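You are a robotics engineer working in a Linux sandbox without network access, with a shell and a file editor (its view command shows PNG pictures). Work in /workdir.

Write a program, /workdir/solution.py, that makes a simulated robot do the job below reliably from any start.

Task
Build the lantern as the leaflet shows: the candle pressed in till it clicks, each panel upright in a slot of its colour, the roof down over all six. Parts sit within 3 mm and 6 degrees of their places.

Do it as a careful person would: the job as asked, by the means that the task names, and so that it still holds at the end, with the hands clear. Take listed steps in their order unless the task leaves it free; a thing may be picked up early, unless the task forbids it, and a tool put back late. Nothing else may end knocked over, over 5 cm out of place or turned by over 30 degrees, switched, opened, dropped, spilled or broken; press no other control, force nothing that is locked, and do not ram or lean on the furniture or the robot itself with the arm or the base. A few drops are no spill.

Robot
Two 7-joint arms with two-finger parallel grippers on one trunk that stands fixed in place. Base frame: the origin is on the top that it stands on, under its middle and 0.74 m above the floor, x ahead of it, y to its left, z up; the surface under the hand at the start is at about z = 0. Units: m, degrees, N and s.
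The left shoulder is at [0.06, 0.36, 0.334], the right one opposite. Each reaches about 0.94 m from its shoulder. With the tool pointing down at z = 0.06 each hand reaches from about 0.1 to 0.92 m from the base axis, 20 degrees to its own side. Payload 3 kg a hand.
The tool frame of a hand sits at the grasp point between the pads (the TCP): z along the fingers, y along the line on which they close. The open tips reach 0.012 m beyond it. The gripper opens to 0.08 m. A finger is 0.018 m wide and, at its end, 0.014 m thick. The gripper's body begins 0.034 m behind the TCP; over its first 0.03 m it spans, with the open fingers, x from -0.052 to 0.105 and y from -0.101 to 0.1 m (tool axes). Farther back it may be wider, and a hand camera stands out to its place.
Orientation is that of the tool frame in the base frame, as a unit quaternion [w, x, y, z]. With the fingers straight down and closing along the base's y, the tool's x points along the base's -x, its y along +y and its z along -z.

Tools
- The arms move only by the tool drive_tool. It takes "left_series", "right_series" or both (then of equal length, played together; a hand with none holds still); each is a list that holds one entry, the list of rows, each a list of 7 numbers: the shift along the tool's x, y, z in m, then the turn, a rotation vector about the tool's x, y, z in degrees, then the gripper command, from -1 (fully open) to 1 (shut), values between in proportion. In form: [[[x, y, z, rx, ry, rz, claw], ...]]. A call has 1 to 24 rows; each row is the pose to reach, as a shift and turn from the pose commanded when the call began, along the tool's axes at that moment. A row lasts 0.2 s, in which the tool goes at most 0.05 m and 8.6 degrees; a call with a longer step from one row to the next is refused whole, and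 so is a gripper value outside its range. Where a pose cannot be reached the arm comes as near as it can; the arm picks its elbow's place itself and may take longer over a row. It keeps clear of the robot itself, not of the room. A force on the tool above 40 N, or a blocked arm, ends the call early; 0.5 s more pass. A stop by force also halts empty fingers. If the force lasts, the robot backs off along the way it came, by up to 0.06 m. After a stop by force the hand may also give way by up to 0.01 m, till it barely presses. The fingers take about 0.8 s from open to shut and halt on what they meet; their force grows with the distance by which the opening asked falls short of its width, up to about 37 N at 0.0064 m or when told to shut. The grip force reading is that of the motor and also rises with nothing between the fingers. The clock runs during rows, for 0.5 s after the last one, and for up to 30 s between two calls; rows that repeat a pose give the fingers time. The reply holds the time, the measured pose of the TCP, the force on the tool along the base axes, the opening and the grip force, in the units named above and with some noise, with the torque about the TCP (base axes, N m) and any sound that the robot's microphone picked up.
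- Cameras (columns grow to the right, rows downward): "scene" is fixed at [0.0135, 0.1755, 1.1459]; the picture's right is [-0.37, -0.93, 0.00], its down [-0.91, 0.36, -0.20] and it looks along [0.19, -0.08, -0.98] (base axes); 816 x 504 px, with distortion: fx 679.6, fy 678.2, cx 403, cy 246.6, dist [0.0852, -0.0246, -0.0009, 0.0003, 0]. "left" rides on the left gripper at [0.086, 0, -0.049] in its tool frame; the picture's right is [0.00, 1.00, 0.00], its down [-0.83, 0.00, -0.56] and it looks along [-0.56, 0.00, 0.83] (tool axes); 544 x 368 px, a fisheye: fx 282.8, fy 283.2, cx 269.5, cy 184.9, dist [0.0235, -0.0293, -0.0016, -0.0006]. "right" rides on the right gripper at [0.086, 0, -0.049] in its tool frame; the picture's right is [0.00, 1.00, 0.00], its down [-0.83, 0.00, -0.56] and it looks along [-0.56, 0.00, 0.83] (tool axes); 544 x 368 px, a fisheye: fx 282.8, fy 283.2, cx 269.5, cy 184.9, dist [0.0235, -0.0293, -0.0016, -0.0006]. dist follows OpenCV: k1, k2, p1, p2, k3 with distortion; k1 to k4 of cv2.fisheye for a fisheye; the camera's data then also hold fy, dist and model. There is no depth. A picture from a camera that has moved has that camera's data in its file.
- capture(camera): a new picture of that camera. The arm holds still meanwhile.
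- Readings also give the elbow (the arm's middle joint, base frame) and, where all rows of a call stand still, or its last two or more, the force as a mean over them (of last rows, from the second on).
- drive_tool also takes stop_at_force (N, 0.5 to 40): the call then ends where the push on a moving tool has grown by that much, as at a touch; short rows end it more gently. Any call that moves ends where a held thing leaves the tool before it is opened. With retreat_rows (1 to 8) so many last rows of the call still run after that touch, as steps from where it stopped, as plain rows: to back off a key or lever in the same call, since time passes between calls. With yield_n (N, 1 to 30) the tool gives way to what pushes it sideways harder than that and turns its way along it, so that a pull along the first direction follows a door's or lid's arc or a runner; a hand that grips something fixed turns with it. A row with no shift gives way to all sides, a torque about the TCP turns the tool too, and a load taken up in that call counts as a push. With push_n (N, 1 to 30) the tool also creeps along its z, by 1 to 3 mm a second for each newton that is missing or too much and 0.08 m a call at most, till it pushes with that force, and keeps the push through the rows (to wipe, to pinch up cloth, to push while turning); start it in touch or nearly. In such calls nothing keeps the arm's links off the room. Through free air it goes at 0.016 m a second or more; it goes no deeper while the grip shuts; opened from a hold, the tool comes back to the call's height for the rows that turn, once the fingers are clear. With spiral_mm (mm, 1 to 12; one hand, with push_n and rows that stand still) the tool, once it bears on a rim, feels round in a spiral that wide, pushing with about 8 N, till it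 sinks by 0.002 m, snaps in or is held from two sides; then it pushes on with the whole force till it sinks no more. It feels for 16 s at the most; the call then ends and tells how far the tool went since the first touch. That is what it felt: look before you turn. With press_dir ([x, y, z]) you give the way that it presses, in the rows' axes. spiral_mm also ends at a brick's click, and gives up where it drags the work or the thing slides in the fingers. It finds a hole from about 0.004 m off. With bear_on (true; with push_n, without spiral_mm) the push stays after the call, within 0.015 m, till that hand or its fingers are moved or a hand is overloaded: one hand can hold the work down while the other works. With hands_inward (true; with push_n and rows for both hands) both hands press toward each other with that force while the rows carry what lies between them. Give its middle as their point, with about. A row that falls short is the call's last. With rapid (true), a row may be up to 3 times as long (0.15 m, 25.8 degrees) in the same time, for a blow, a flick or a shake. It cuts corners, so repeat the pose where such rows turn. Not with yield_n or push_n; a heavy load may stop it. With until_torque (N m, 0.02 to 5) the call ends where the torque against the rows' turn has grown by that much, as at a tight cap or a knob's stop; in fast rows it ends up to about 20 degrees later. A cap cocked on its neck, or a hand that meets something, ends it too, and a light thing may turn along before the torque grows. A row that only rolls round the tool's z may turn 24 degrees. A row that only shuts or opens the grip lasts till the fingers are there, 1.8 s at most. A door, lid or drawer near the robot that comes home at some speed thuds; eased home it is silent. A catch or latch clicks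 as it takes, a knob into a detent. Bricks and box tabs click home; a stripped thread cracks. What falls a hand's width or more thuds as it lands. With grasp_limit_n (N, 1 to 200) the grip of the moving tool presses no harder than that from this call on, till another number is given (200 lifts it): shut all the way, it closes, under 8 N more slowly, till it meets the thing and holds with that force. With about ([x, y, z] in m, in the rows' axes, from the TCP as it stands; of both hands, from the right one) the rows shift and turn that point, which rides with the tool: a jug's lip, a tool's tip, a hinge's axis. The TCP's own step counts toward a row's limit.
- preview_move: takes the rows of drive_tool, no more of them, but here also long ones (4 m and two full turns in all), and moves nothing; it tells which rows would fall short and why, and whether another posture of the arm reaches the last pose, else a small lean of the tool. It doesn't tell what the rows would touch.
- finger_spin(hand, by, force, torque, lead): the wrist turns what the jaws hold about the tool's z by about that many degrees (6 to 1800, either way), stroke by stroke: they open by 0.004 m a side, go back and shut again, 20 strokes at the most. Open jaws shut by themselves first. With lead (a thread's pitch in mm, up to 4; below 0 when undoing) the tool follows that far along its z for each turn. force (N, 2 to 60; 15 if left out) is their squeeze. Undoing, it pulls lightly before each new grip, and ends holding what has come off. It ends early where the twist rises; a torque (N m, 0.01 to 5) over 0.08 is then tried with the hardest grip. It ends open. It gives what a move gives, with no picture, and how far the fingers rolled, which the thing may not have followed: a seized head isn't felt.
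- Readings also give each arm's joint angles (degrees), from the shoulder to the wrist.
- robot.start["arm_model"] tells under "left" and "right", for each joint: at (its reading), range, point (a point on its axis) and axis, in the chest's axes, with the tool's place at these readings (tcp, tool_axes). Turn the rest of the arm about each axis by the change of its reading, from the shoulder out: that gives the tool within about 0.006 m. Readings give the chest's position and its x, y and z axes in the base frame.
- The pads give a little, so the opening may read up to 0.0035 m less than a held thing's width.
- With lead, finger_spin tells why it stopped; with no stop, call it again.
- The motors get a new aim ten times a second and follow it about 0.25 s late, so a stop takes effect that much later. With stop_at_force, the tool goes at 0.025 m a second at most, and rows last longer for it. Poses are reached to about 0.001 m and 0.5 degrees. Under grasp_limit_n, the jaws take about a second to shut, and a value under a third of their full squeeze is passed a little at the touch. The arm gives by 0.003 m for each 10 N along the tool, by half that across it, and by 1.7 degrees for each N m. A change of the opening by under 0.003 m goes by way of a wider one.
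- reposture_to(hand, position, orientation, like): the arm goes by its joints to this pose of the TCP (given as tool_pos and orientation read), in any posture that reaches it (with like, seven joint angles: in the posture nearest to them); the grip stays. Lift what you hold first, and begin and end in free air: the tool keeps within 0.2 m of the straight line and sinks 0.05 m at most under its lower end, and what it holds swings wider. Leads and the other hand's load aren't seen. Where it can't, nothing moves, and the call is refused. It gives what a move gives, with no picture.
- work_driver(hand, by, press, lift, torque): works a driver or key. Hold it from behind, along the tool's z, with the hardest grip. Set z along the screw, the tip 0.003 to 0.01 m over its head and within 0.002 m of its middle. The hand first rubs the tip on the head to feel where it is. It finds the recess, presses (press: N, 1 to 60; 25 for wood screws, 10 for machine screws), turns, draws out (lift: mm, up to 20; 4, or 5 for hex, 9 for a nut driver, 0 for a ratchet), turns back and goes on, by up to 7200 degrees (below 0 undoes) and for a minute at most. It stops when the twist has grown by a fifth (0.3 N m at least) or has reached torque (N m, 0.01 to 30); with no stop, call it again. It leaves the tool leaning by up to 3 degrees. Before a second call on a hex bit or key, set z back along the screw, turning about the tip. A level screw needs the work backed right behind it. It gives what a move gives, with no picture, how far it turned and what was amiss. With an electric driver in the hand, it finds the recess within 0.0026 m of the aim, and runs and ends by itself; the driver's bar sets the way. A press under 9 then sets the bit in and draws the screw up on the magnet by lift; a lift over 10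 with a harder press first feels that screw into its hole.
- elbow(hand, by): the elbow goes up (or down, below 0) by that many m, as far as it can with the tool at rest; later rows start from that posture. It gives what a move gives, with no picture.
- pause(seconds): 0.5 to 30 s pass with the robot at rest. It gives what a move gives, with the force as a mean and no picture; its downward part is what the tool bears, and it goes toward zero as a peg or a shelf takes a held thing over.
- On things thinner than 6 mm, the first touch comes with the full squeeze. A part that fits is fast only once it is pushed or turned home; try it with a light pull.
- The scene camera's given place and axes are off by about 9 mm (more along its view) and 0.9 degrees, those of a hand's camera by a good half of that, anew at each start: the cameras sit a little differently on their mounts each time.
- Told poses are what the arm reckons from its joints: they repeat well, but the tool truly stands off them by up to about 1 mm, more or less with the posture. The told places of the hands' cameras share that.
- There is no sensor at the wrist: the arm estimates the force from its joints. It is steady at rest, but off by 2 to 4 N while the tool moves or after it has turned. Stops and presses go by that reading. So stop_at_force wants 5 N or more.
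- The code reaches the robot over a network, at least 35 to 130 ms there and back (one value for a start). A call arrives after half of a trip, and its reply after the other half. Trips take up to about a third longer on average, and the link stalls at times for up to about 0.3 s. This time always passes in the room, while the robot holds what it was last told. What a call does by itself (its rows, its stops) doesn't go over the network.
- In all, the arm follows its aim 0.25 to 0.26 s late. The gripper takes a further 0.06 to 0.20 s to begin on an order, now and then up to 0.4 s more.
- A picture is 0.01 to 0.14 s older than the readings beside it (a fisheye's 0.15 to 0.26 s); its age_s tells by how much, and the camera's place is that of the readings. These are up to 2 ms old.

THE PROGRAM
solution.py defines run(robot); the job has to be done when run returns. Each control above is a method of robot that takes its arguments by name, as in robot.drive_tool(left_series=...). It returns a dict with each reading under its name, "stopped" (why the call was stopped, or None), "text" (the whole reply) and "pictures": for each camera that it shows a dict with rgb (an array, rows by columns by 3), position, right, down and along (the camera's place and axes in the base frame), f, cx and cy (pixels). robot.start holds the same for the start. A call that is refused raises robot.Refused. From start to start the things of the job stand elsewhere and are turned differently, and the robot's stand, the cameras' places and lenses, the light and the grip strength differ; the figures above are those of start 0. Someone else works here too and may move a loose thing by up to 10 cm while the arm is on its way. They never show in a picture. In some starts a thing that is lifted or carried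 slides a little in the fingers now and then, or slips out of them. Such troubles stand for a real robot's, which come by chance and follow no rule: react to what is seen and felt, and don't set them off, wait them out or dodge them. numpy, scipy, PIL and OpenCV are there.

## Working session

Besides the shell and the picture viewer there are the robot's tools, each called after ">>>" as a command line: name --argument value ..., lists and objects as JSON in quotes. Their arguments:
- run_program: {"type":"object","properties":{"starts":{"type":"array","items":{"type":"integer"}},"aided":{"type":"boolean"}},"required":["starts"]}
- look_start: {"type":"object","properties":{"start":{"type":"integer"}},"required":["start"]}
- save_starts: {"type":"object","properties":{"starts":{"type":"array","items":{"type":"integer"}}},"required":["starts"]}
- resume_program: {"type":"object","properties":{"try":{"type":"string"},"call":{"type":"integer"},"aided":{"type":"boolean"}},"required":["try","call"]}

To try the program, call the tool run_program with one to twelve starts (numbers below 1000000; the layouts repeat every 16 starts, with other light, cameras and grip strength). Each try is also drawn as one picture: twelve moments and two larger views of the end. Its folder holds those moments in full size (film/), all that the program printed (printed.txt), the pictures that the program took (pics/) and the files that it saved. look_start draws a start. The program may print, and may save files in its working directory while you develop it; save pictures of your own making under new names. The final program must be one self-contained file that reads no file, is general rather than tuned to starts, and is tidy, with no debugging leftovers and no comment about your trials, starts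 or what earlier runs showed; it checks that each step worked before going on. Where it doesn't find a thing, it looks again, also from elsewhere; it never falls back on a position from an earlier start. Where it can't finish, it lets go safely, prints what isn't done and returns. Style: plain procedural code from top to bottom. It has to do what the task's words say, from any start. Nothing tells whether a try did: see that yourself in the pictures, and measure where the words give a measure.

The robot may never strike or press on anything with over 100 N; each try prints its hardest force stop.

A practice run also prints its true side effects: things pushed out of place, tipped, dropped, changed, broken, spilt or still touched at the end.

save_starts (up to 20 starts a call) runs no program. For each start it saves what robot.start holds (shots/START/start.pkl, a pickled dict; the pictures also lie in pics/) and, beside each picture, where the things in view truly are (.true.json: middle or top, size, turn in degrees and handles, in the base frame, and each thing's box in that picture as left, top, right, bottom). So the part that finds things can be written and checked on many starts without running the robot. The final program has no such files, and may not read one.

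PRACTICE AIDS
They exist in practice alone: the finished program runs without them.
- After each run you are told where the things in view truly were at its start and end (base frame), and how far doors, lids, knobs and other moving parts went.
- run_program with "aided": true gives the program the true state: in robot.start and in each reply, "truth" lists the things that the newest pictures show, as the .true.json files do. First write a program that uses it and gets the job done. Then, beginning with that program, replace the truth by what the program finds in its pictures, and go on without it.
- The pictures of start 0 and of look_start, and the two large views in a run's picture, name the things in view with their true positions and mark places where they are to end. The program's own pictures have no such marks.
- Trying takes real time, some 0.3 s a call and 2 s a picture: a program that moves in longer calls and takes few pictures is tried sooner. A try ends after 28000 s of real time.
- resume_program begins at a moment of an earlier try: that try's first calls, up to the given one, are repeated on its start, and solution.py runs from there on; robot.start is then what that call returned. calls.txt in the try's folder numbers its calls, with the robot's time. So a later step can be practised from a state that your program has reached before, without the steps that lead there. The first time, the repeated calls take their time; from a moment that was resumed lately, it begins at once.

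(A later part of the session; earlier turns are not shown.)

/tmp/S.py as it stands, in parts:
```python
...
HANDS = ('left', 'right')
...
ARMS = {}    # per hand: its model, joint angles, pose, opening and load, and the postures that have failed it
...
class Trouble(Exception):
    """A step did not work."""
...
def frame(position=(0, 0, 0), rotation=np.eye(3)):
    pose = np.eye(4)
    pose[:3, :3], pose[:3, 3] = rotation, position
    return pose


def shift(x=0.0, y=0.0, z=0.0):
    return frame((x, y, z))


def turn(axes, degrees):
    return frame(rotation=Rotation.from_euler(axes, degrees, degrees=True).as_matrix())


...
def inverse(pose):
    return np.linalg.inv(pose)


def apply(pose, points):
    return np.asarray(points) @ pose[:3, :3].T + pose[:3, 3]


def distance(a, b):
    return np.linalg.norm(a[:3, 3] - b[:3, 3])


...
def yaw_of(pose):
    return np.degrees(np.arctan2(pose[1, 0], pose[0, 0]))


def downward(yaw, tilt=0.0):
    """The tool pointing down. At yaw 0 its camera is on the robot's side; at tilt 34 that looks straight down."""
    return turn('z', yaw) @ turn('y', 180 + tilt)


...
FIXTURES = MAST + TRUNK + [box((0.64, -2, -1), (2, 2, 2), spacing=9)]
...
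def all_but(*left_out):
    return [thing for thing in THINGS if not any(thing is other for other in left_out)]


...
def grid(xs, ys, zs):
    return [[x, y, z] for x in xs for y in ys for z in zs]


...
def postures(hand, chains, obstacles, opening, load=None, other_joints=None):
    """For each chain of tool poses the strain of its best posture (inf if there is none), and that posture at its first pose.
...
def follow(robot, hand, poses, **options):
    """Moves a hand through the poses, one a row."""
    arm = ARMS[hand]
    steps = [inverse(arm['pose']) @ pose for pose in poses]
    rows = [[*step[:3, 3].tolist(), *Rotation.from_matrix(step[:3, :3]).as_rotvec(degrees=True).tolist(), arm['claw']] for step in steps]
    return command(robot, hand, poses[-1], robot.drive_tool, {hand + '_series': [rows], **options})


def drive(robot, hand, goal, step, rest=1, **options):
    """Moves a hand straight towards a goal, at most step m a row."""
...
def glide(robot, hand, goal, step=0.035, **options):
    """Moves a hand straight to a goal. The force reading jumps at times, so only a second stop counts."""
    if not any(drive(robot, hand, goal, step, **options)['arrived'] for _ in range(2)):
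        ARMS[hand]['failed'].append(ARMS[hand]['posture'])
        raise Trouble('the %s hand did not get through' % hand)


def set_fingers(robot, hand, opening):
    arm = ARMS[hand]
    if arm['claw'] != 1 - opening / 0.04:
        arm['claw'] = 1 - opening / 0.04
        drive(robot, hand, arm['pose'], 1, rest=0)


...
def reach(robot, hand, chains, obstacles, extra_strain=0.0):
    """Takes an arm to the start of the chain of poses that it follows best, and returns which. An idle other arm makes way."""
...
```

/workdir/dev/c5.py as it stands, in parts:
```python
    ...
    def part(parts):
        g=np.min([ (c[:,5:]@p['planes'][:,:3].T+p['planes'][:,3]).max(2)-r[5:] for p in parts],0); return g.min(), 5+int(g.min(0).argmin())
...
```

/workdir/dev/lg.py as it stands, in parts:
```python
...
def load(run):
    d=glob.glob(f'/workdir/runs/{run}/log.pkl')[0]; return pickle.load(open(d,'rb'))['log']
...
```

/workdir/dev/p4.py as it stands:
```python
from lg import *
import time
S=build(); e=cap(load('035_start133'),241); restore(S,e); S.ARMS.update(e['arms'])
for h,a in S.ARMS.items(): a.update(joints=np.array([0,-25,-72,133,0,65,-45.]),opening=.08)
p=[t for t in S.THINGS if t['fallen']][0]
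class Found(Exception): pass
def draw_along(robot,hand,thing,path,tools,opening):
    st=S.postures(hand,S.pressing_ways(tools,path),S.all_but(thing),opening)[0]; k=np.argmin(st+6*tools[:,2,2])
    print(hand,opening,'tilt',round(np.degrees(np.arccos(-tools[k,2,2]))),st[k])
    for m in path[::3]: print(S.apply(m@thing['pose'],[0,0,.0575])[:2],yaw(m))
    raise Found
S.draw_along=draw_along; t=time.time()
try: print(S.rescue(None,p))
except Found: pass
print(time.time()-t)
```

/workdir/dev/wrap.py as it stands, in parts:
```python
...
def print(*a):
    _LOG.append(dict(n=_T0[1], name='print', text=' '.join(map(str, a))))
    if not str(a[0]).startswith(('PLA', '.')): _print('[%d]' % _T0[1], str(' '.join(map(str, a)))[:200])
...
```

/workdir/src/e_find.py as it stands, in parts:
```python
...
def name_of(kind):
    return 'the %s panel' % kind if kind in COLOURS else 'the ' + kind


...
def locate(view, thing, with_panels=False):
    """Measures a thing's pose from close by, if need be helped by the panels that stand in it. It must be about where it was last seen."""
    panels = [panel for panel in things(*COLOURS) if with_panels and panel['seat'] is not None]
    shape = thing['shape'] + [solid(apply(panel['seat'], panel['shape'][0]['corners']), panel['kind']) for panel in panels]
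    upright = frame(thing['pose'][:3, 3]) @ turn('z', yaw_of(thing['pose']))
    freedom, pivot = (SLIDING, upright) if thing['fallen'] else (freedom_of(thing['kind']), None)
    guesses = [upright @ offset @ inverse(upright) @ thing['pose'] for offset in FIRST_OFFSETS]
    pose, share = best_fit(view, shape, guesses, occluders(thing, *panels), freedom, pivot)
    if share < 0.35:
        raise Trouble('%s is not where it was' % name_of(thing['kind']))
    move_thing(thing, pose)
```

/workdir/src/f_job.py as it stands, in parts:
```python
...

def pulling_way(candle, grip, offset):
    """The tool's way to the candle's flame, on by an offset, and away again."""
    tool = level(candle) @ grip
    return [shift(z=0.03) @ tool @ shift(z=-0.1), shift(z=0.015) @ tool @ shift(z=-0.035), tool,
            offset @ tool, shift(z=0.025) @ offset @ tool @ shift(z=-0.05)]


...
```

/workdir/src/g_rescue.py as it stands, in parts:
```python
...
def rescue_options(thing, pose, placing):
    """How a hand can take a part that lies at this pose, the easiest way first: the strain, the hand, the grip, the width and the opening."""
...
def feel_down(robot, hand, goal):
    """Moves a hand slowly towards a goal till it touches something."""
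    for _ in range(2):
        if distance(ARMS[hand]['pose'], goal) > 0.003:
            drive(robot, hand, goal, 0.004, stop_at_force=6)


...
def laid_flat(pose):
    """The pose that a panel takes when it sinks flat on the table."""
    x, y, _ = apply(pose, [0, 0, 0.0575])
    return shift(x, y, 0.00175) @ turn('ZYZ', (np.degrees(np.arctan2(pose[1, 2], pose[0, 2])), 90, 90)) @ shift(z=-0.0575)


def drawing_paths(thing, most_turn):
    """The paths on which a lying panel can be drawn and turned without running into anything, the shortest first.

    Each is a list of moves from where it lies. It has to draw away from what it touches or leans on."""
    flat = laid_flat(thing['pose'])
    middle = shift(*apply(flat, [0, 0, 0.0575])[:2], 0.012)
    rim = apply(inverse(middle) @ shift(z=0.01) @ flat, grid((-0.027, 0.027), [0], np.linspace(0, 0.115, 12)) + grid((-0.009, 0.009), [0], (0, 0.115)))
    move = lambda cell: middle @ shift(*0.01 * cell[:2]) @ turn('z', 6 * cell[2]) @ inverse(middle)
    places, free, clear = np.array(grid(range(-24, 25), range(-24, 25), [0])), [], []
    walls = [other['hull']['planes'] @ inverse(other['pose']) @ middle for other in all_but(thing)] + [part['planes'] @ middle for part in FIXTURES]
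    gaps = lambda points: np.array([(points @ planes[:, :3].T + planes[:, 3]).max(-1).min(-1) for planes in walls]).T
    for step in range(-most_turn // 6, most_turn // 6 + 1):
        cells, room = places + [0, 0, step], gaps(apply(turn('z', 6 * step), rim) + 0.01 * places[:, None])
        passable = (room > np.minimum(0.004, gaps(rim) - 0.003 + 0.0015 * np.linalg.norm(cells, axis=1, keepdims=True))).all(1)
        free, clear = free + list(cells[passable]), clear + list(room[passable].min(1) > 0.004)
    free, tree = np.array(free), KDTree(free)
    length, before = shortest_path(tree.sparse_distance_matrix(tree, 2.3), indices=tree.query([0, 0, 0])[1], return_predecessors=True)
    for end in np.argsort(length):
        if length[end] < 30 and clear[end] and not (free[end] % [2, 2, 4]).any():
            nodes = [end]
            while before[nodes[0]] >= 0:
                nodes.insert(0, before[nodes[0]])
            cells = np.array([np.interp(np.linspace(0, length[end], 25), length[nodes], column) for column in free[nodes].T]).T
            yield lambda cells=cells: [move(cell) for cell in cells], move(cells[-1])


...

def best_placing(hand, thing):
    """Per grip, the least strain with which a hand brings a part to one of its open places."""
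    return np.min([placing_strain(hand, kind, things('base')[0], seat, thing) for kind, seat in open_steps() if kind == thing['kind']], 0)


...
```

```bash
cd /workdir/dev; python lg.py 038_start133 0 70 | cut -c1-200; python - <<'EOF'
from lg import *
L=load('038_start133'); print([e['n'] for e in L if e['name']=='capture'])
EOF
```

```text
0    >> PLAN draw orange left 0.07 to [ 0.361 -0.036] 32
1 drive l [0.2292, 0.7774, 0.2921] F [-2.8, -2.1, -3.9] op 0.0699 t 449.2  
2 repos r [0.4774, -0.3149, 0.3986] F [-2.4, 4.8, -2.1] op 0.0799 t 452.8  
3 repos r [0.4371, -0.5817, 0.387] F [0.0, 4.6, -2.1] op 0.0799 t 454.9  
4 repos r [0.229, -0.7775, 0.2916] F [-0.2, 1.7, -2.2] op 0.0799 t 457.0  
5 repos l [0.5229, 0.2049, 0.5013] F [-3.9, -1.0, -4.3] op 0.0699 t 460.8  
6 repos l [0.4594, -0.0973, 0.1556] F [-1.8, -1.9, -3.8] op 0.0699 t 463.1  
7 drive l [0.4119, -0.1053, 0.0246] F [-1.6, 0.3, 1.4] op 0.0699 t 470.2  
8 drive l [0.4114, -0.1058, 0.0187] F [-0.6, 0.9, -0.2] op 0.0699 t 471.6 stopped in row 4 (left hand): the force on the tool changed by as much as was asked; the commanded pose now lies on the row's 
9 drive l [0.4115, -0.1057, 0.0187] F [-0.6, 0.8, 1.2] op 0.0699 t 472.7 stopped in row 3 (left hand): the force on the tool changed by as much as was asked; the commanded pose now lies on the row's l
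10 drive l [0.3943, -0.0852, 0.0185] F [2.8, -1.4, 5.9] op 0.0696 t 478.1  
11 drive l [0.392, -0.0846, 0.0246] F [0.2, -0.4, -0.9] op 0.0699 t 478.9  
12 drive l [0.421, -0.067, 0.119] F [0.1, -1.8, -2.8] op 0.0699 t 480.5  
12    >> PLAN examine orange [ 0.361 -0.036  0.002]
13 repos l [0.4983, 0.1759, 0.3287] F [0.4, -2.6, -2.1] op 0.0699 t 482.8  
14 repos l [0.2287, 0.778, 0.2919] F [0.2, -1.4, -0.8] op 0.0699 t 485.6  
15 repos r [0.4956, -0.4761, 0.3176] F [-2.7, 2.4, -3.6] op 0.0799 t 488.3  
16 repos r [0.3874, -0.0928, 0.159] F [-1.2, 3.0, -1.8] op 0.0799 t 490.8  
17 pause r [0.3879, -0.0929, 0.1593] F [-1.8, 4.4, -1.2] op 0.0799 t 491.8  
18 capture right
19 repos r [0.4215, -0.0667, 0.2018] F [-2.4, 3.7, -2.9] op 0.0799 t 497.0  
20 repos r [0.4343, -0.0603, 0.1512] F [-1.7, 4.0, -2.4] op 0.0799 t 498.7  
21 pause r [0.4342, -0.0604, 0.1513] F [-2.0, 4.7, -2.0] op 0.0799 t 499.8  
22 capture right
23 repos r [0.4125, -0.0583, 0.2024] F [-2.8, 4.9, -4.3] op 0.0799 t 502.9  
24 repos r [0.381, -0.0572, 0.1757] F [0.8, 3.2, -2.4] op 0.0799 t 505.8  
25 repos r [0.3492, -0.0599, 0.1512] F [-0.8, 0.2, -0.1] op 0.0799 t 508.7  
26 pause r [0.3491, -0.0598, 0.1512] F [-0.2, 0.0, -1.3] op 0.0799 t 509.9  
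27 capture right
27    fit ['orange'] [367.3 -33.9   2.3] -152.7 d [-0.2  2.5 -0.4] [ 0.6  0.  -4.3] [0.99 0.96 0.85]
27    >> PLAN pick orange right [-0.    -0.01   0.015] 0.054
28 drive r [0.3491, -0.0598, 0.1512] F [-0.5, -0.4, -1.8] op 0.064 t 513.2  
29 repos r [0.4259, 0.0641, 0.3485] F [0.0, 0.6, -3.8] op 0.064 t 515.8  
30 repos r [0.3745, -0.0474, 0.1581] F [-0.7, -1.6, -4.3] op 0.064 t 518.0  
31 drive r [0.3749, -0.0471, 0.0629] F [-0.9, 0.9, 1.4] op 0.064 t 522.6  
32 pause r [0.3748, -0.047, 0.0629] F [-0.2, 0.5, 1.7] op 0.064 t 523.6  
33 capture right
33    fit ['orange'] [367.4 -34.7   2.3] -152.7 d [0.2 0.  0.7] [-0. -0.  0.] [0.98]
34 drive r [0.3744, -0.0478, 0.0323] F [-0.6, 1.4, 3.0] op 0.064 t 525.9  
35 drive r [0.3746, -0.0472, 0.0131] F [0.4, -0.4, -2.6] op 0.064 t 527.9 stopped in row 7 (right hand): the force on the tool changed by as much as was asked; the commanded pose now lies on the row's
36 drive r [0.3746, -0.0472, 0.013] F [0.1, -0.3, -2.4] op 0.0529 t 529.6  
37 drive r [0.3746, -0.0476, 0.0632] F [-0.3, -0.9, -4.5] op 0.0529 t 531.6  
38 drive r [0.3738, -0.0479, 0.1572] F [0.7, -0.9, -2.8] op 0.0529 t 533.3  
38    >> rescued True
39 drive l [0.2291, 0.7774, 0.2921] F [-0.3, 0.4, -0.6] op 0.0241 t 535.0  
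40 reposture_to REFUSED it found no way there; nothing moved
40    >> the right arm refused to move: it found no way there; nothing moved
41 drive r [0.3737, -0.0477, 0.2077] F [0.0, -2.6, -4.5] op 0.0529 t 537.9  
42 repos r [0.3371, -0.0493, 0.1804] F [-0.7, 0.4, -3.4] op 0.0529 t 540.8  
43 repos r [0.3345, -0.0482, 0.2815] F [0.0, 3.0, -3.6] op 0.0529 t 542.8  
44 repos r [0.3457, -0.0451, 0.3119] F [-1.0, 4.4, -2.9] op 0.0529 t 545.0  
45 repos r [0.3599, -0.0394, 0.34] F [0.0, 5.0, -4.7] op 0.0529 t 547.2  
46 pause r [0.3598, -0.0394, 0.34] F [0.1, 5.0, -2.9] op 0.0529 t 548.3  
47 capture right
47    fit ['orange'] [358.1 -38.6 321.9] 60.2 d [-0.2 -0.1  0.3] [-0.6  0.   0.4] [0.81]
47    >> .held orange [-0.0002 -0.0001  0.0003] 0.7
48 repos l [0.4952, 0.4047, 0.4247] F [2.1, -0.8, 2.2] op 0.0241 t 551.3  
49 repos l [0.2823, 0.0055, 0.4693] F [2.9, 2.0, 3.4] op 0.0241 t 553.5  
50 drive l [0.3144, -0.0128, 0.4089] F [1.7, -0.3, -0.7] op 0.0241 t 557.2  
51 drive l [0.3143, -0.0128, 0.4089] F [1.4, -0.4, -0.8] op 0.0033 t 558.2  
52 drive r [0.3599, -0.0394, 0.3399] F [-1.3, 5.4, -2.1] op 0.0659 t 559.3  
53 drive r [0.4047, -0.0662, 0.3698] F [-2.6, 6.3, -2.4] op 0.0659 t 560.9  
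54 repos r [0.4351, -0.2674, 0.4742] F [-0.6, 5.6, -1.9] op 0.0659 t 563.1  
55 repos r [0.2609, -0.7816, 0.2761] F [1.3, 2.3, -1.0] op 0.0659 t 565.5  
56 repos l [0.2579, -0.2641, 0.2462] F [1.1, -0.2, 1.2] op 0.0033 t 568.9  
57 drive l [0.2585, -0.2653, 0.1514] F [-0.3, 0.9, 0.3] op 0.0033 t 573.4  
58 pause r [0.2608, -0.7816, 0.276] F [0.2, 2.1, -3.2] op 0.0659 t 574.5  
59 capture left
59    fit ['orange'] [ 258.1 -265.6   50.6] -27.2 d [ 0.  -0.2  0. ] [ 0.1 -0.  -0. ] [0.77]
59    fit ['orange'] [ 258.1 -265.6   50.8] -27.2 d [ 0.   0.1 -0. ] [ 0.1 -0.  -0. ] [0.73]
59    >> .held orange [ 0.     -0.0001  0.0002] 0.2
59    fit ['base'] [ 295.7 -193.4    0. ] -87.3 d [-0.1  0.7 -0. ] [ 0. -0. -0.] [0.67]
60 drive l [0.272, -0.2394, 0.1373] F [-0.4, -1.0, 0.1] op 0.0033 t 576.8  
61 drive l [0.2722, -0.2392, 0.1278] F [-1.0, 0.3, -0.5] op 0.0033 t 578.2  
62 drive l [0.2724, -0.2402, 0.1073] F [2.3, 0.1, 1.1] op 0.0033 t 580.8 stopped in row 10 (left hand): the force on the tool changed by as much as was asked; the commanded pose now lies on the row's 
63 drive l [0.2716, -0.2392, 0.1073] F [1.8, -0.6, 0.5] op 0.0155 t 581.9  
64 drive l [0.2722, -0.2398, 0.1372] F [1.5, 0.1, -0.3] op 0.0155 t 582.9  
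65 drive l [0.2587, -0.265, 0.1512] F [1.7, -0.1, -0.2] op 0.0155 t 584.0  
66 pause r [0.2607, -0.7817, 0.276] F [1.3, 1.8, -4.2] op 0.0659 t 585.0  
67 capture left
67    fit ['base'] [ 295.5 -192.9   -0. ] -87.4 d [-0.5 -0.1 -0. ] [ 0.  -0.  -0.1] [0.76]
67    fit ['orange'] [ 271.  -238.9   -2.4] -27.4 d [-0.6 -0.  -8.4] [ 0.4  0.5 -0.1] [0.56]
68 drive l [0.2588, -0.2641, 0.171] F [1.3, 0.1, 0.5] op 0.0155 t 586.3  
69 drive l [0.2591, -0.2642, 0.3013] F [2.0, -1.4, -0.7] op 0.0155 t 587.9  
[18, 22, 27, 33, 47, 59, 67]
```

```bash
cd /workdir/dev; python lg.py 038_start133 pics 3 18 22 27 33 47 67
```

```text
(no output)
```

View /workdir/view/a.png

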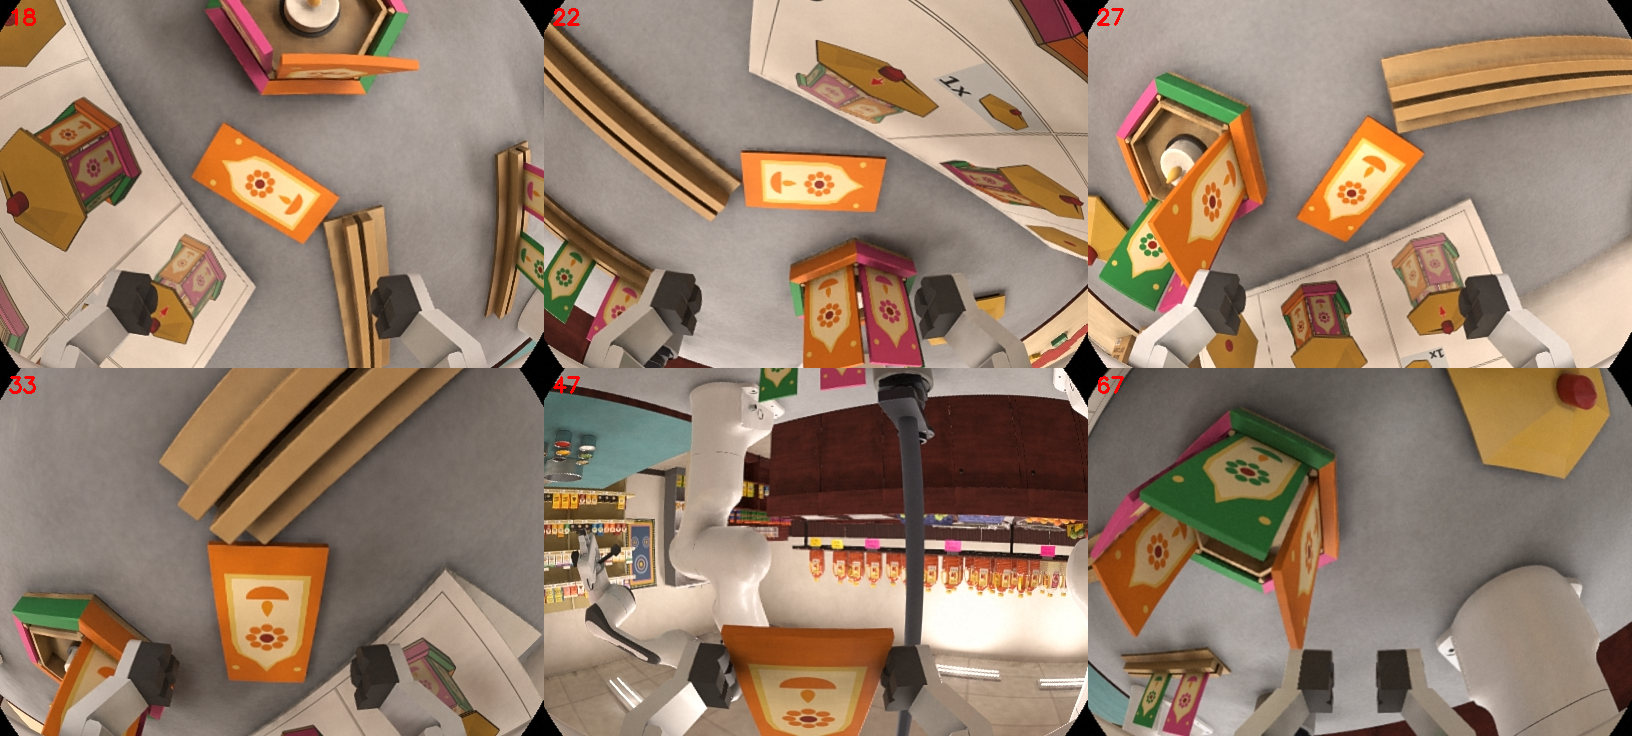

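```bash
cd /workdir; python - <<'EOF'
p='src/g_rescue.py'; s=open(p).read()
a=s.index('def drawing_paths'); b=s.index('def best_placing')
new='''def free_cells(thing, middle, most_turn):
    """The shifts in cm and turns in steps of 6 degrees that a lying panel has room for, and whether it then lies clear of everything.

    From what it touches or leans on, it has to get further the further it goes."""
    rim = np.array(grid((-0.027, 0.027), np.linspace(-0.0575, 0.0575, 12), [0.012]) + grid((-0.009, 0.009), (-0.0575, 0.0575), [0.012]))
    walls = [other['hull']['planes'] @ inverse(other['pose']) for other in all_but(thing)] + [part['planes'] for part in FIXTURES]
    gaps = lambda points: np.array([(apply(middle, points) @ planes[:, :3].T + planes[:, 3]).max(-1).min(-1) for planes in walls]).T
    places, steps = np.array(grid(range(-24, 25), range(-24, 25), [0])), range(-most_turn // 6, most_turn // 6 + 1)
    cells = np.vstack([places + [0, 0, step] for step in steps])
    room = np.vstack([gaps(apply(turn('z', 6 * step), rim) + 0.01 * places[:, None]) for step in steps])
    free = (room > np.minimum(0.004, gaps(rim) - 0.003 + 0.0015 * np.linalg.norm(cells, axis=1, keepdims=True))).all(1)
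    return cells[free], room[free].min(1) > 0.004


def drawing_paths(thing, most_turn):
    """The paths on which a lying panel can be drawn and turned to a clear place, the shortest first. Each is a list of moves."""
    flat = laid_flat(thing['pose'])
    middle = shift(*apply(flat, [0, 0, 0.0575])[:2]) @ turn('z', yaw_of(flat))
    cells, clear = free_cells(thing, middle, most_turn)
    tree = KDTree(cells)
    length, before = shortest_path(tree.sparse_distance_matrix(tree, 2.3), indices=tree.query([0, 0, 0])[1], return_predecessors=True)
    ends = np.flatnonzero((length < 30) & clear & ~(cells % [2, 2, 4]).any(1))
    for end in ends[np.argsort(length[ends])][:350]:
        nodes = [end]
        while before[nodes[0]] >= 0:
            nodes.insert(0, before[nodes[0]])
        steps = [np.interp(np.linspace(0, length[end], 25), length[nodes], column) for column in cells[nodes].T]
        yield [middle @ shift(0.01 * x, 0.01 * y) @ turn('z', 6 * step) @ inverse(middle) for x, y, step in zip(*steps)]


def pressing_ways(tools, path=()):
    return [[tool @ shift(z=-0.14), tool] + [move @ tool for move in path[4::4]] for tool in tools]


def draw_along(robot, hand, thing, path, tools, opening):
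    """Presses the fingertips on a lying panel, as nearly from above as may be, and draws it along a path."""
    set_fingers(robot, hand, opening)
    tool = tools[reach(robot, hand, pressing_ways(tools, path), all_but(thing), 6 * tools[:, 2, 2])]
    glide(robot, hand, tool, stop_at_force=10)
    feel_down(robot, hand, shift(z=-0.022) @ tool)
    start = ARMS[hand]['pose']
    follow(robot, hand, [move @ start for move in path[1:]], push_n=7, press_dir=(-start[2, :3]).tolist())
    drive(robot, hand, shift(z=0.01) @ ARMS[hand]['pose'], 0.01, rest=0)
    drive(robot, hand, ARMS[hand]['pose'] @ shift(z=-0.1), 0.03)
    thing['pose'] = path[-1] @ laid_flat(thing['pose'])


def draw_clear(robot, thing, placing):
    """Draws a lying panel to a place where it can be taken; to turn it on the way, the fingers are spread. Returns whether there was a way."""
    flat, lies_flat = laid_flat(thing['pose']), abs(thing['pose'][2, 1]) > 0.995
    shut = (0, 0, range(0, 360, 30), (0, 0.04, -0.04) if lies_flat else [0])
    spread = (120, 0.07, (0, 15, 165, 180, 195, 345), [0])
    for most_turn, opening, yaws, spots in [shut, spread] if lies_flat else [shut]:
        presses = np.array([frame(apply(thing['pose'], [0, 0, 0.0575 + spot]) + [0, 0, 0.022]) @ downward(yaw_of(flat) + yaw, tilt)
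                            for spot in spots for tilt in (0, 20, -20, 38, -38, 55) for yaw in yaws])
        strains = lambda hand, tools, path=(): postures(hand, pressing_ways(tools, path), all_but(thing), opening)[0] + 6 * tools[:, 2, 2]
        usable = {hand: presses[np.isfinite(strains(hand, presses))] for hand in HANDS}
        hands, options = [hand for hand in HANDS if len(usable[hand])], []
        for path in drawing_paths(thing, most_turn) if hands else []:
            end = path[-1] @ flat
            options += [(option[0] + 60 * distance(end, flat), path) for option in rescue_options(thing, end, placing)[:1]]
            if len(options) > 20:
                break
        for _, path in sorted(options, key=lambda option: option[0]):
            strain, hand = min((strains(hand, usable[hand], path).min(), hand) for hand in hands)
            if np.isfinite(strain):
                draw_along(robot, hand, thing, path, usable[hand], opening)
                return True
    return False


'''
s=s[:a]+new+s[b:]
open(p,'w').write(s)
p='src/e_find.py'; s=open(p).read()
s=s.replace("""    if share < 0.35:
        raise Trouble('%s is not where it was' % name_of(thing['kind']))""","""    if share < 0.35 or distance(pose, thing['pose']) > 0.03:
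        raise Trouble('%s is not where it was' % name_of(thing['kind']))""")
open(p,'w').write(s)
p='src/f_job.py'; s=open(p).read()
s=s.replace("            return\n\n\n\ndef pulling_way","            return\n\n\ndef pulling_way")
open(p,'w').write(s)
EOF
cd dev; python p4.py; export OMP_NUM_THREADS=1 OPENBLAS_NUM_THREADS=1; (python p3.py none 0 1 > /tmp/a0.txt 2>&1; python p3.py draw 0 1 > /tmp/a1.txt 2>&1) > /dev/null 2>&1 &
cd /workdir/dev; ./mk.sh 3000 x6.py
```

```text
right 0.07 tilt 20 3.7006903368587665
[ 0.412 -0.105] 0.0
[ 0.411 -0.1  ] 2.9
[ 0.41  -0.095] 5.7
[ 0.406 -0.092] 8.1
[ 0.402 -0.088] 10.4
[ 0.398 -0.086] 13.2
[ 0.395 -0.087] 16.8
[ 0.392 -0.087] 20.4
[ 0.389 -0.087] 24.0
23.48624324798584
1738 /workdir/solution.py
```

>>> run_program --starts '[16,18,21,23,26,28,30,31]' --aided true

```text
start 16: the program ran to its end; ended at 1000 s after 568 calls; force stops 0; side effects: none; picture: runs/039_start16/film.png
truly, at the start (base frame, m): lantern base middle [0.354, 0.044, 0.012], turned -178.0 degrees; pink panel middle [0.252, 0.201, 0.064], turned -88.0 degrees; orange panel middle [0.247, 0.373, 0.064], turned -88.0 degrees; green panel middle [0.374, 0.426, 0.064], turned -89.0 degrees; pink panel middle [0.376, 0.34, 0.064], turned -89.0 degrees; orange panel middle [0.378, 0.254, 0.064], turned -89.0 degrees; green panel middle [0.25, 0.287, 0.064], turned -88.0 degrees; lantern roof middle [0.337, -0.39, 0.034], turned 140.0 degrees; leaflet middle [0.603, 0.052, 0.133], turned -87.0 degrees; candle carton middle [0.64, 0.485, 0.035], turned -84.0 degrees; panel holder middle [0.376, 0.34, 0.012], turned -89.0 degrees; panel holder middle [0.25, 0.287, 0.012], turned -88.0 degrees
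truly, at the end (base frame, m): lantern base middle [0.354, 0.045, 0.012], turned -178.0 degrees; pink panel middle [0.352, 0.098, 0.064], turned -178.0 degrees; orange panel middle [0.401, 0.021, 0.064], turned 63.0 degrees; green panel middle [0.399, 0.074, 0.064], turned 122.0 degrees; pink panel middle [0.356, -0.007, 0.064], turned -178.0 degrees; orange panel middle [0.344, 0.257, 0.014], turned 3.0 degrees; green panel middle [0.31, 0.017, 0.064], turned -58.0 degrees; lantern roof middle [0.337, -0.39, 0.034], turned 140.0 degrees; battery candle middle [0.354, 0.045, 0.026], turned -177.0 degrees; panel holder middle [0.376, 0.34, 0.012], turned -88.0 degrees; panel holder middle [0.279, 0.287, 0.012], turned -101.0 degrees; saffron box middle [0.2, -0.945, 0.01], turned -82.0 degrees; cardamom box middle [0.32, -0.965, 0.01], turned -96.0 degrees; candle carton middle [0.64, 0.485, 0.035], turned -84.0 degrees; leaflet middle [0.603, 0.052, 0.133], turned -87.0 degrees
[100] forced drop orange 0.58 [0.352 0.133 0.258]
[102] the orange panel slipped out of the fingers
[271] neither hand can get the orange panel
[309] neither hand can get the orange panel
[364] the orange panel is not where it was
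[406] neither hand can get the orange panel
[468] neither hand can get the orange panel
[505] neither hand can get the orange panel
[567] neither hand can get the orange panel
[568] Not done: the orange panel, the roof.
calls 568 wall 1025 began 18:22:48 built 6

start 18: the program did not end by itself; ended at 298 s after 162 calls; force stops 0; side effects: none; picture: runs/039_start18/film.png
truly, at the start (base frame, m): lantern base middle [0.247, -0.003, 0.012], turned -104.0 degrees; pink panel middle [0.277, 0.166, 0.064], turned -93.0 degrees; orange panel middle [0.286, 0.338, 0.064], turned -93.0 degrees; green panel middle [0.388, 0.345, 0.064], turned -90.0 degrees; pink panel middle [0.388, 0.259, 0.064], turned -90.0 degrees; orange panel middle [0.389, 0.173, 0.064], turned -90.0 degrees; green panel middle [0.281, 0.252, 0.064], turned -93.0 degrees; lantern roof middle [0.179, -0.23, 0.034], turned -178.0 degrees; battery candle middle [0.395, 0.01, 0.02], turned -23.0 degrees; leaflet middle [0.555, 0.097, 0.133], turned -87.0 degrees; candle carton middle [0.64, 0.485, 0.035], turned -84.0 degrees; panel holder middle [0.388, 0.259, 0.012], turned -90.0 degrees
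truly, at the end (base frame, m): lantern base middle [0.247, -0.002, 0.012], turned -104.0 degrees; pink panel middle [0.277, 0.166, 0.064], turned -93.0 degrees; orange panel middle [0.283, 0.036, 0.064], turned -44.0 degrees; green panel middle [0.387, 0.345, 0.064], turned -89.0 degrees; pink panel middle [0.356, 0.343, 0.027], turned 91.0 degrees; orange panel middle [0.389, 0.173, 0.064], turned -89.0 degrees; green panel middle [0.282, 0.252, 0.064], turned -93.0 degrees; lantern roof middle [0.179, -0.23, 0.034], turned -178.0 degrees; battery candle middle [0.247, -0.002, 0.026], turned -47.0 degrees; salt cup middle [0.28, 0.95, 0.018], turned -90.0 degrees; chili cup middle [0.37, 0.935, 0.018], turned -90.0 degrees; turmeric cup middle [0.35, 1.025, 0.018], turned -90.0 degrees; leaflet middle [0.555, 0.097, 0.133], turned -87.0 degrees; cumin cup middle [0.435, 1.065, 0.018], turned -90.0 degrees
[108] the pink panel slipped out of the fingers

start 21: the program ran to its end; ended at 763 s after 421 calls; force stops 0; side effects: none; picture: runs/039_start21/film.png
truly, at the start (base frame, m): lantern base middle [0.295, -0.192, 0.012], turned -87.0 degrees; pink panel middle [0.109, 0.056, 0.064], turned -111.0 degrees; orange panel middle [0.171, 0.217, 0.064], turned -111.0 degrees; green panel middle [0.39, 0.179, 0.064], turned -105.0 degrees; pink panel middle [0.368, 0.095, 0.064], turned -105.0 degrees; orange panel middle [0.347, 0.012, 0.064], turned -105.0 degrees; green panel middle [0.14, 0.137, 0.064], turned -111.0 degrees; lantern roof middle [0.29, -0.431, 0.034], turned -180.0 degrees; battery candle middle [0.083, -0.162, 0.02], turned 39.0 degrees; leaflet middle [0.556, -0.207, 0.133], turned -87.0 degrees; candle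 carton middle [0.59, 0.335, 0.035], turned -84.0 degrees; panel holder middle [0.368, 0.095, 0.012], turned -105.0 degrees; lantern kit carton middle [0.58, -0.595, 0.075], turned -94.0 degrees
truly, at the end (base frame, m): lantern base middle [0.295, -0.192, 0.012], turned -87.0 degrees; pink panel middle [0.347, -0.19, 0.064], turned -87.0 degrees; orange panel middle [0.319, -0.146, 0.064], turned -27.0 degrees; green panel middle [0.324, -0.236, 0.064], turned -147.0 degrees; pink panel middle [0.243, -0.195, 0.064], turned -87.0 degrees; orange panel middle [0.271, -0.239, 0.064], turned 153.0 degrees; green panel middle [0.267, -0.148, 0.064], turned -147.0 degrees; lantern roof middle [0.295, -0.192, 0.147], turned 93.0 degrees; battery candle middle [0.295, -0.192, 0.026], turned 17.0 degrees; salt cup middle [0.23, 0.8, 0.018], turned -90.0 degrees; chili cup middle [0.32, 0.785, 0.018], turned -90.0 degrees; cumin cup middle [0.385, 0.915, 0.018], turned -90.0 degrees; lantern kit carton middle [0.58, -0.595, 0.075], turned -94.0 degrees; saffron box middle [0.15, -1.095, 0.01], turned -82.0 degrees; cardamom box middle [0.27, -1.115, 0.01], turned -96.0 degrees; gift card carton middle [0.59, -0.945, 0.055], turned -86.0 degrees
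[133] forced drop pink 0.07 [0.338 0.079 0.247]
[135] the pink panel slipped out of the fingers
[280] neither hand can get the pink panel
calls 421 wall 821 began 18:22:27 built 8

start 23: the program ran to its end; ended at 1336 s after 657 calls; force stops 0; side effects: none; picture: runs/039_start23/film.png
truly, at the start (base frame, m): lantern base middle [0.267, -0.176, 0.012], turned 46.0 degrees; pink panel middle [0.171, 0.023, 0.064], turned -104.0 degrees; orange panel middle [0.213, 0.19, 0.064], turned -104.0 degrees; green panel middle [0.368, 0.214, 0.064], turned -89.0 degrees; pink panel middle [0.369, 0.128, 0.064], turned -89.0 degrees; orange panel middle [0.37, 0.042, 0.064], turned -89.0 degrees; green panel middle [0.192, 0.107, 0.064], turned -104.0 degrees; lantern roof middle [0.416, -0.585, 0.034], turned 84.0 degrees; battery candle middle [0.244, -0.388, 0.02], turned -137.0 degrees; leaflet middle [0.594, -0.156, 0.133], turned -91.0 degrees; candle carton middle [0.64, 0.285, 0.035], turned -84.0 degrees; lantern kit carton middle [0.63, -0.645, 0.075], turned -94.0 degrees; panel holder middle [0.369, 0.128, 0.012], turned -89.0 degrees
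truly, at the end (base frame, m): lantern base middle [0.271, -0.177, 0.012], turned 46.0 degrees; pink panel middle [0.179, -0.144, 0.014], turned 159.0 degrees; orange panel middle [0.322, -0.162, 0.064], turned -74.0 degrees; green panel middle [0.259, -0.228, 0.064], turned 166.0 degrees; pink panel middle [0.309, -0.213, 0.064], turned -134.0 degrees; orange panel middle [0.221, -0.192, 0.064], turned 106.0 degrees; green panel middle [0.283, -0.126, 0.064], turned 166.0 degrees; lantern roof middle [0.416, -0.585, 0.034], turned 84.0 degrees; battery candle middle [0.271, -0.177, 0.026], turned 149.0 degrees; salt cup middle [0.28, 0.75, 0.018], turned -90.0 degrees; cardamom cup middle [0.26, 0.845, 0.018], turned -90.0 degrees; turmeric cup middle [0.35, 0.825, 0.018], turned -90.0 degrees; chili cup middle [0.37, 0.735, 0.018], turned -90.0 degrees; mustard seed cup middle [0.35, 0.915, 0.018], turned -90.0 degrees; cumin cup middle [0.435, 0.865, 0.018], turned -90.0 degrees; panel holder middle [0.191, 0.107, 0.012], turned -104.0 degrees
[114] forced drop pink 0.44 [ 0.228 -0.069  0.256]
[116] the pink panel slipped out of the fingers
[288] neither hand can get the pink panel
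[351] neither hand can get the pink panel
[412] neither hand can get the pink panel
[473] neither hand can get the pink panel
[534] neither hand can get the pink panel
[595] neither hand can get the pink panel
[656] neither hand can get the pink panel
[657] Not done: the pink panel, the roof.
calls 657 wall 1352 began 18:22:49 built 6

start 26: the program ran to its end; ended at 742 s after 385 calls; force stops 0; side effects: none; picture: runs/039_start26/film.png
truly, at the start (base frame, m): lantern base middle [0.274, -0.122, 0.012], turned -128.0 degrees; pink panel middle [0.296, 0.202, 0.064], turned -73.0 degrees; orange panel middle [0.247, 0.366, 0.064], turned -73.0 degrees; green panel middle [0.383, 0.346, 0.064], turned -90.0 degrees; pink panel middle [0.383, 0.26, 0.064], turned -90.0 degrees; orange panel middle [0.383, 0.174, 0.064], turned -90.0 degrees; green panel middle [0.271, 0.284, 0.064], turned -73.0 degrees; lantern roof middle [0.221, -0.428, 0.034], turned 57.0 degrees; battery candle middle [0.416, -0.458, 0.02], turned -111.0 degrees; leaflet middle [0.546, 0.005, 0.133], turned -90.0 degrees; candle carton middle [0.64, 0.435, 0.035], turned -84.0 degrees; panel holder middle [0.383, 0.26, 0.012], turned -90.0 degrees; lantern kit carton middle [0.63, -0.495, 0.075], turned -94.0 degrees; panel holder middle [0.271, 0.284, 0.012], turned -73.0 degrees
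truly, at the end (base frame, m): lantern base middle [0.273, -0.123, 0.012], turned -128.0 degrees; pink panel middle [0.231, -0.091, 0.064], turned -129.0 degrees; orange panel middle [0.321, -0.104, 0.064], turned 112.0 degrees; green panel middle [0.266, -0.175, 0.064], turned 172.0 degrees; pink panel middle [0.314, -0.155, 0.064], turned -128.0 degrees; orange panel middle [0.223, -0.142, 0.064], turned -68.0 degrees; green panel middle [0.28, -0.071, 0.064], turned -8.0 degrees; lantern roof middle [0.272, -0.124, 0.147], turned 52.0 degrees; salt cup middle [0.28, 0.9, 0.018], turned -90.0 degrees; chili cup middle [0.37, 0.885, 0.018], turned -90.0 degrees; saffron box middle [0.2, -0.995, 0.01], turned -82.0 degrees; cardamom box middle [0.32, -1.015, 0.01], turned -96.0 degrees; cardamom cup middle [0.26, 0.995, 0.018], turned -90.0 degrees; turmeric cup middle [0.35, 0.975, 0.018], turned -90.0 degrees; gift card carton middle [0.64, -0.845, 0.055], turned -86.0 degrees; mustard seed cup middle [0.35, 1.065, 0.018], turned -90.0 degrees
[58] the candle is not where it was
[265] forced drop green 0.05 [0.31  0.268 0.247]
[267] the green panel slipped out of the fingers
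calls 385 wall 806 began 18:22:26 built 8

start 28: the program ran to its end; ended at 625 s after 340 calls; force stops 0; side effects: none; picture: runs/039_start28/film.png
truly, at the start (base frame, m): lantern base middle [0.279, -0.161, 0.012], turned 168.0 degrees; pink panel middle [0.21, -0.018, 0.064], turned -70.0 degrees; orange panel middle [0.153, 0.144, 0.064], turned -70.0 degrees; green panel middle [0.402, 0.206, 0.064], turned -99.0 degrees; pink panel middle [0.388, 0.121, 0.064], turned -99.0 degrees; orange panel middle [0.374, 0.036, 0.064], turned -99.0 degrees; green panel middle [0.182, 0.063, 0.064], turned -70.0 degrees; lantern roof middle [0.254, -0.474, 0.034], turned 166.0 degrees; battery candle middle [0.376, -0.333, 0.02], turned -84.0 degrees; candle carton middle [0.64, 0.335, 0.035], turned -84.0 degrees; leaflet middle [0.598, -0.211, 0.133], turned -87.0 degrees; panel holder middle [0.388, 0.121, 0.012], turned -99.0 degrees; lantern kit carton middle [0.63, -0.595, 0.075], turned -94.0 degrees
truly, at the end (base frame, m): lantern base middle [0.278, -0.162, 0.012], turned 167.0 degrees; pink panel middle [0.266, -0.214, 0.064], turned -13.0 degrees; orange panel middle [0.24, -0.126, 0.064], turned -133.0 degrees; green panel middle [0.328, -0.147, 0.064], turned -73.0 degrees; pink panel middle [0.29, -0.111, 0.064], turned 167.0 degrees; orange panel middle [0.316, -0.199, 0.064], turned -133.0 degrees; green panel middle [0.228, -0.177, 0.064], turned -73.0 degrees; lantern roof middle [0.278, -0.162, 0.147], turned -132.0 degrees; battery candle middle [0.278, -0.162, 0.026], turned -77.0 degrees; salt cup middle [0.28, 0.8, 0.018], turned -90.0 degrees; cardamom cup middle [0.26, 0.895, 0.018], turned -90.0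 degrees; chili cup middle [0.37, 0.785, 0.018], turned -90.0 degrees; turmeric cup middle [0.35, 0.875, 0.018], turned -90.0 degrees; mustard seed cup middle [0.35, 0.965, 0.018], turned -90.0 degrees; cumin cup middle [0.435, 0.915, 0.018], turned -90.0 degrees; saffron box middle [0.2, -1.095, 0.01], turned -82.0 degrees
[83] forced drop orange 0.39 [ 0.354 -0.044  0.254]
[85] the orange panel slipped out of the fingers
calls 340 wall 728 began 18:22:26 built 8

start 30: the program ran to its end; ended at 1744 s after 901 calls; force stops 0; side effects: none; picture: runs/039_start30/film.png
truly, at the start (base frame, m): lantern base middle [0.221, -0.119, 0.012], turned -53.0 degrees; pink panel middle [0.243, 0.074, 0.064], turned -79.0 degrees; orange panel middle [0.211, 0.243, 0.064], turned -79.0 degrees; green panel middle [0.418, 0.155, 0.064], turned -79.0 degrees; pink panel middle [0.434, 0.071, 0.064], turned -79.0 degrees; orange panel middle [0.45, -0.014, 0.064], turned -79.0 degrees; green panel middle [0.227, 0.159, 0.064], turned -79.0 degrees; lantern roof middle [0.359, -0.457, 0.034], turned -137.0 degrees; battery candle middle [0.206, -0.256, 0.02], turned 173.0 degrees; leaflet middle [0.599, -0.165, 0.133], turned -90.0 degrees; panel holder middle [0.434, 0.071, 0.012], turned -79.0 degrees; candle carton middle [0.64, 0.335, 0.035], turned -84.0 degrees; panel holder middle [0.227, 0.159, 0.012], turned -79.0 degrees; lantern kit carton middle [0.63, -0.595, 0.075], turned -94.0 degrees
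truly, at the end (base frame, m): lantern base middle [0.22, -0.107, 0.012], turned -50.0 degrees; pink panel middle [0.244, 0.075, 0.064], turned -79.0 degrees; orange panel middle [0.197, 0.015, 0.002], turned 10.0 degrees; green panel middle [0.418, 0.155, 0.064], turned -79.0 degrees; pink panel middle [0.434, 0.071, 0.064], turned -79.0 degrees; orange panel middle [0.32, -0.034, 0.002], turned -105.0 degrees; green panel middle [0.227, 0.158, 0.064], turned -79.0 degrees; lantern roof middle [0.359, -0.457, 0.034], turned -137.0 degrees; battery candle middle [0.22, -0.107, 0.026], turned -178.0 degrees; panel holder middle [0.227, 0.158, 0.012], turned -79.0 degrees; panel holder middle [0.434, 0.071, 0.012], turned -79.0 degrees; cardamom box middle [0.32, -1.115, 0.01], turned -96.0 degrees; lantern kit carton middle [0.63, -0.595, 0.075], turned -94.0 degrees; gift card carton middle [0.64, -0.945, 0.055], turned -86.0 degrees
[90] forced drop orange 0.66 [0.23  0.079 0.26 ]
[92] the orange panel slipped out of the fingers
[205] the orange panel did not stay in its place
[321] the orange panel did not stay in its place
[413] the right arm refused to move: it found no way there; nothing moved
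[456] the orange panel did not stay in its place
[584] the orange panel did not stay in its place
[694] the right arm refused to move: it found no way there; nothing moved
[728] the orange panel did not stay in its place
[861] the right arm refused to move: it found no way there; nothing moved
[864] the right arm refused to move: it found no way there; nothing moved
[866] the right arm refused to move: it found no way there; nothing moved
[900] the orange panel did not stay in its place
GUARD
calls 901 wall 1650 began 18:22:49 built 1

start 31: the program ran to its end; ended at 724 s after 371 calls; force stops 0; side effects: none; picture: runs/039_start31/film.png
truly, at the start (base frame, m): lantern base middle [0.29, -0.243, 0.012], turned -166.0 degrees; pink panel middle [0.157, -0.073, 0.064], turned -77.0 degrees; orange panel middle [0.117, 0.094, 0.064], turned -77.0 degrees; green panel middle [0.268, 0.185, 0.064], turned -71.0 degrees; pink panel middle [0.296, 0.104, 0.064], turned -71.0 degrees; orange panel middle [0.324, 0.023, 0.064], turned -71.0 degrees; green panel middle [0.137, 0.01, 0.064], turned -77.0 degrees; lantern roof middle [0.221, -0.515, 0.034], turned 33.0 degrees; battery candle middle [0.132, -0.223, 0.02], turned 129.0 degrees; leaflet middle [0.554, -0.218, 0.133], turned -89.0 degrees; lantern kit carton middle [0.58, -0.645, 0.075], turned -94.0 degrees; candle carton middle [0.59, 0.285, 0.035], turned -84.0 degrees
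truly, at the end (base frame, m): lantern base middle [0.316, -0.243, 0.012], turned -167.0 degrees; pink panel middle [0.327, -0.295, 0.064], turned -167.0 degrees; orange panel middle [0.366, -0.259, 0.064], turned 73.0 degrees; green panel middle [0.355, -0.208, 0.064], turned -47.0 degrees; pink panel middle [0.303, -0.192, 0.064], turned 13.0 degrees; orange panel middle [0.266, -0.228, 0.064], turned -107.0 degrees; green panel middle [0.277, -0.278, 0.064], turned -47.0 degrees; lantern roof middle [0.317, -0.243, 0.147], turned 72.0 degrees; battery candle middle [0.316, -0.243, 0.026], turned 149.0 degrees; turmeric cup middle [0.3, 0.825, 0.018], turned -90.0 degrees; chili cup middle [0.32, 0.735, 0.018], turned -90.0 degrees; salt cup middle [0.23, 0.75, 0.018], turned -90.0 degrees; cumin cup middle [0.385, 0.865, 0.018], turned -90.0 degrees; mustard seed cup middle [0.3, 0.915, 0.018], turned -90.0 degrees; lantern kit carton middle [0.58, -0.645, 0.075], turned -94.0 degrees
[185] forced drop orange 0.8 [ 0.307 -0.156  0.262]
[187] the orange panel slipped out of the fingers
[260] the right arm refused to move: it found no way there; nothing moved
[262] the right arm refused to move: it found no way there; nothing moved
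calls 371 wall 785 began 18:22:46 built 8
```

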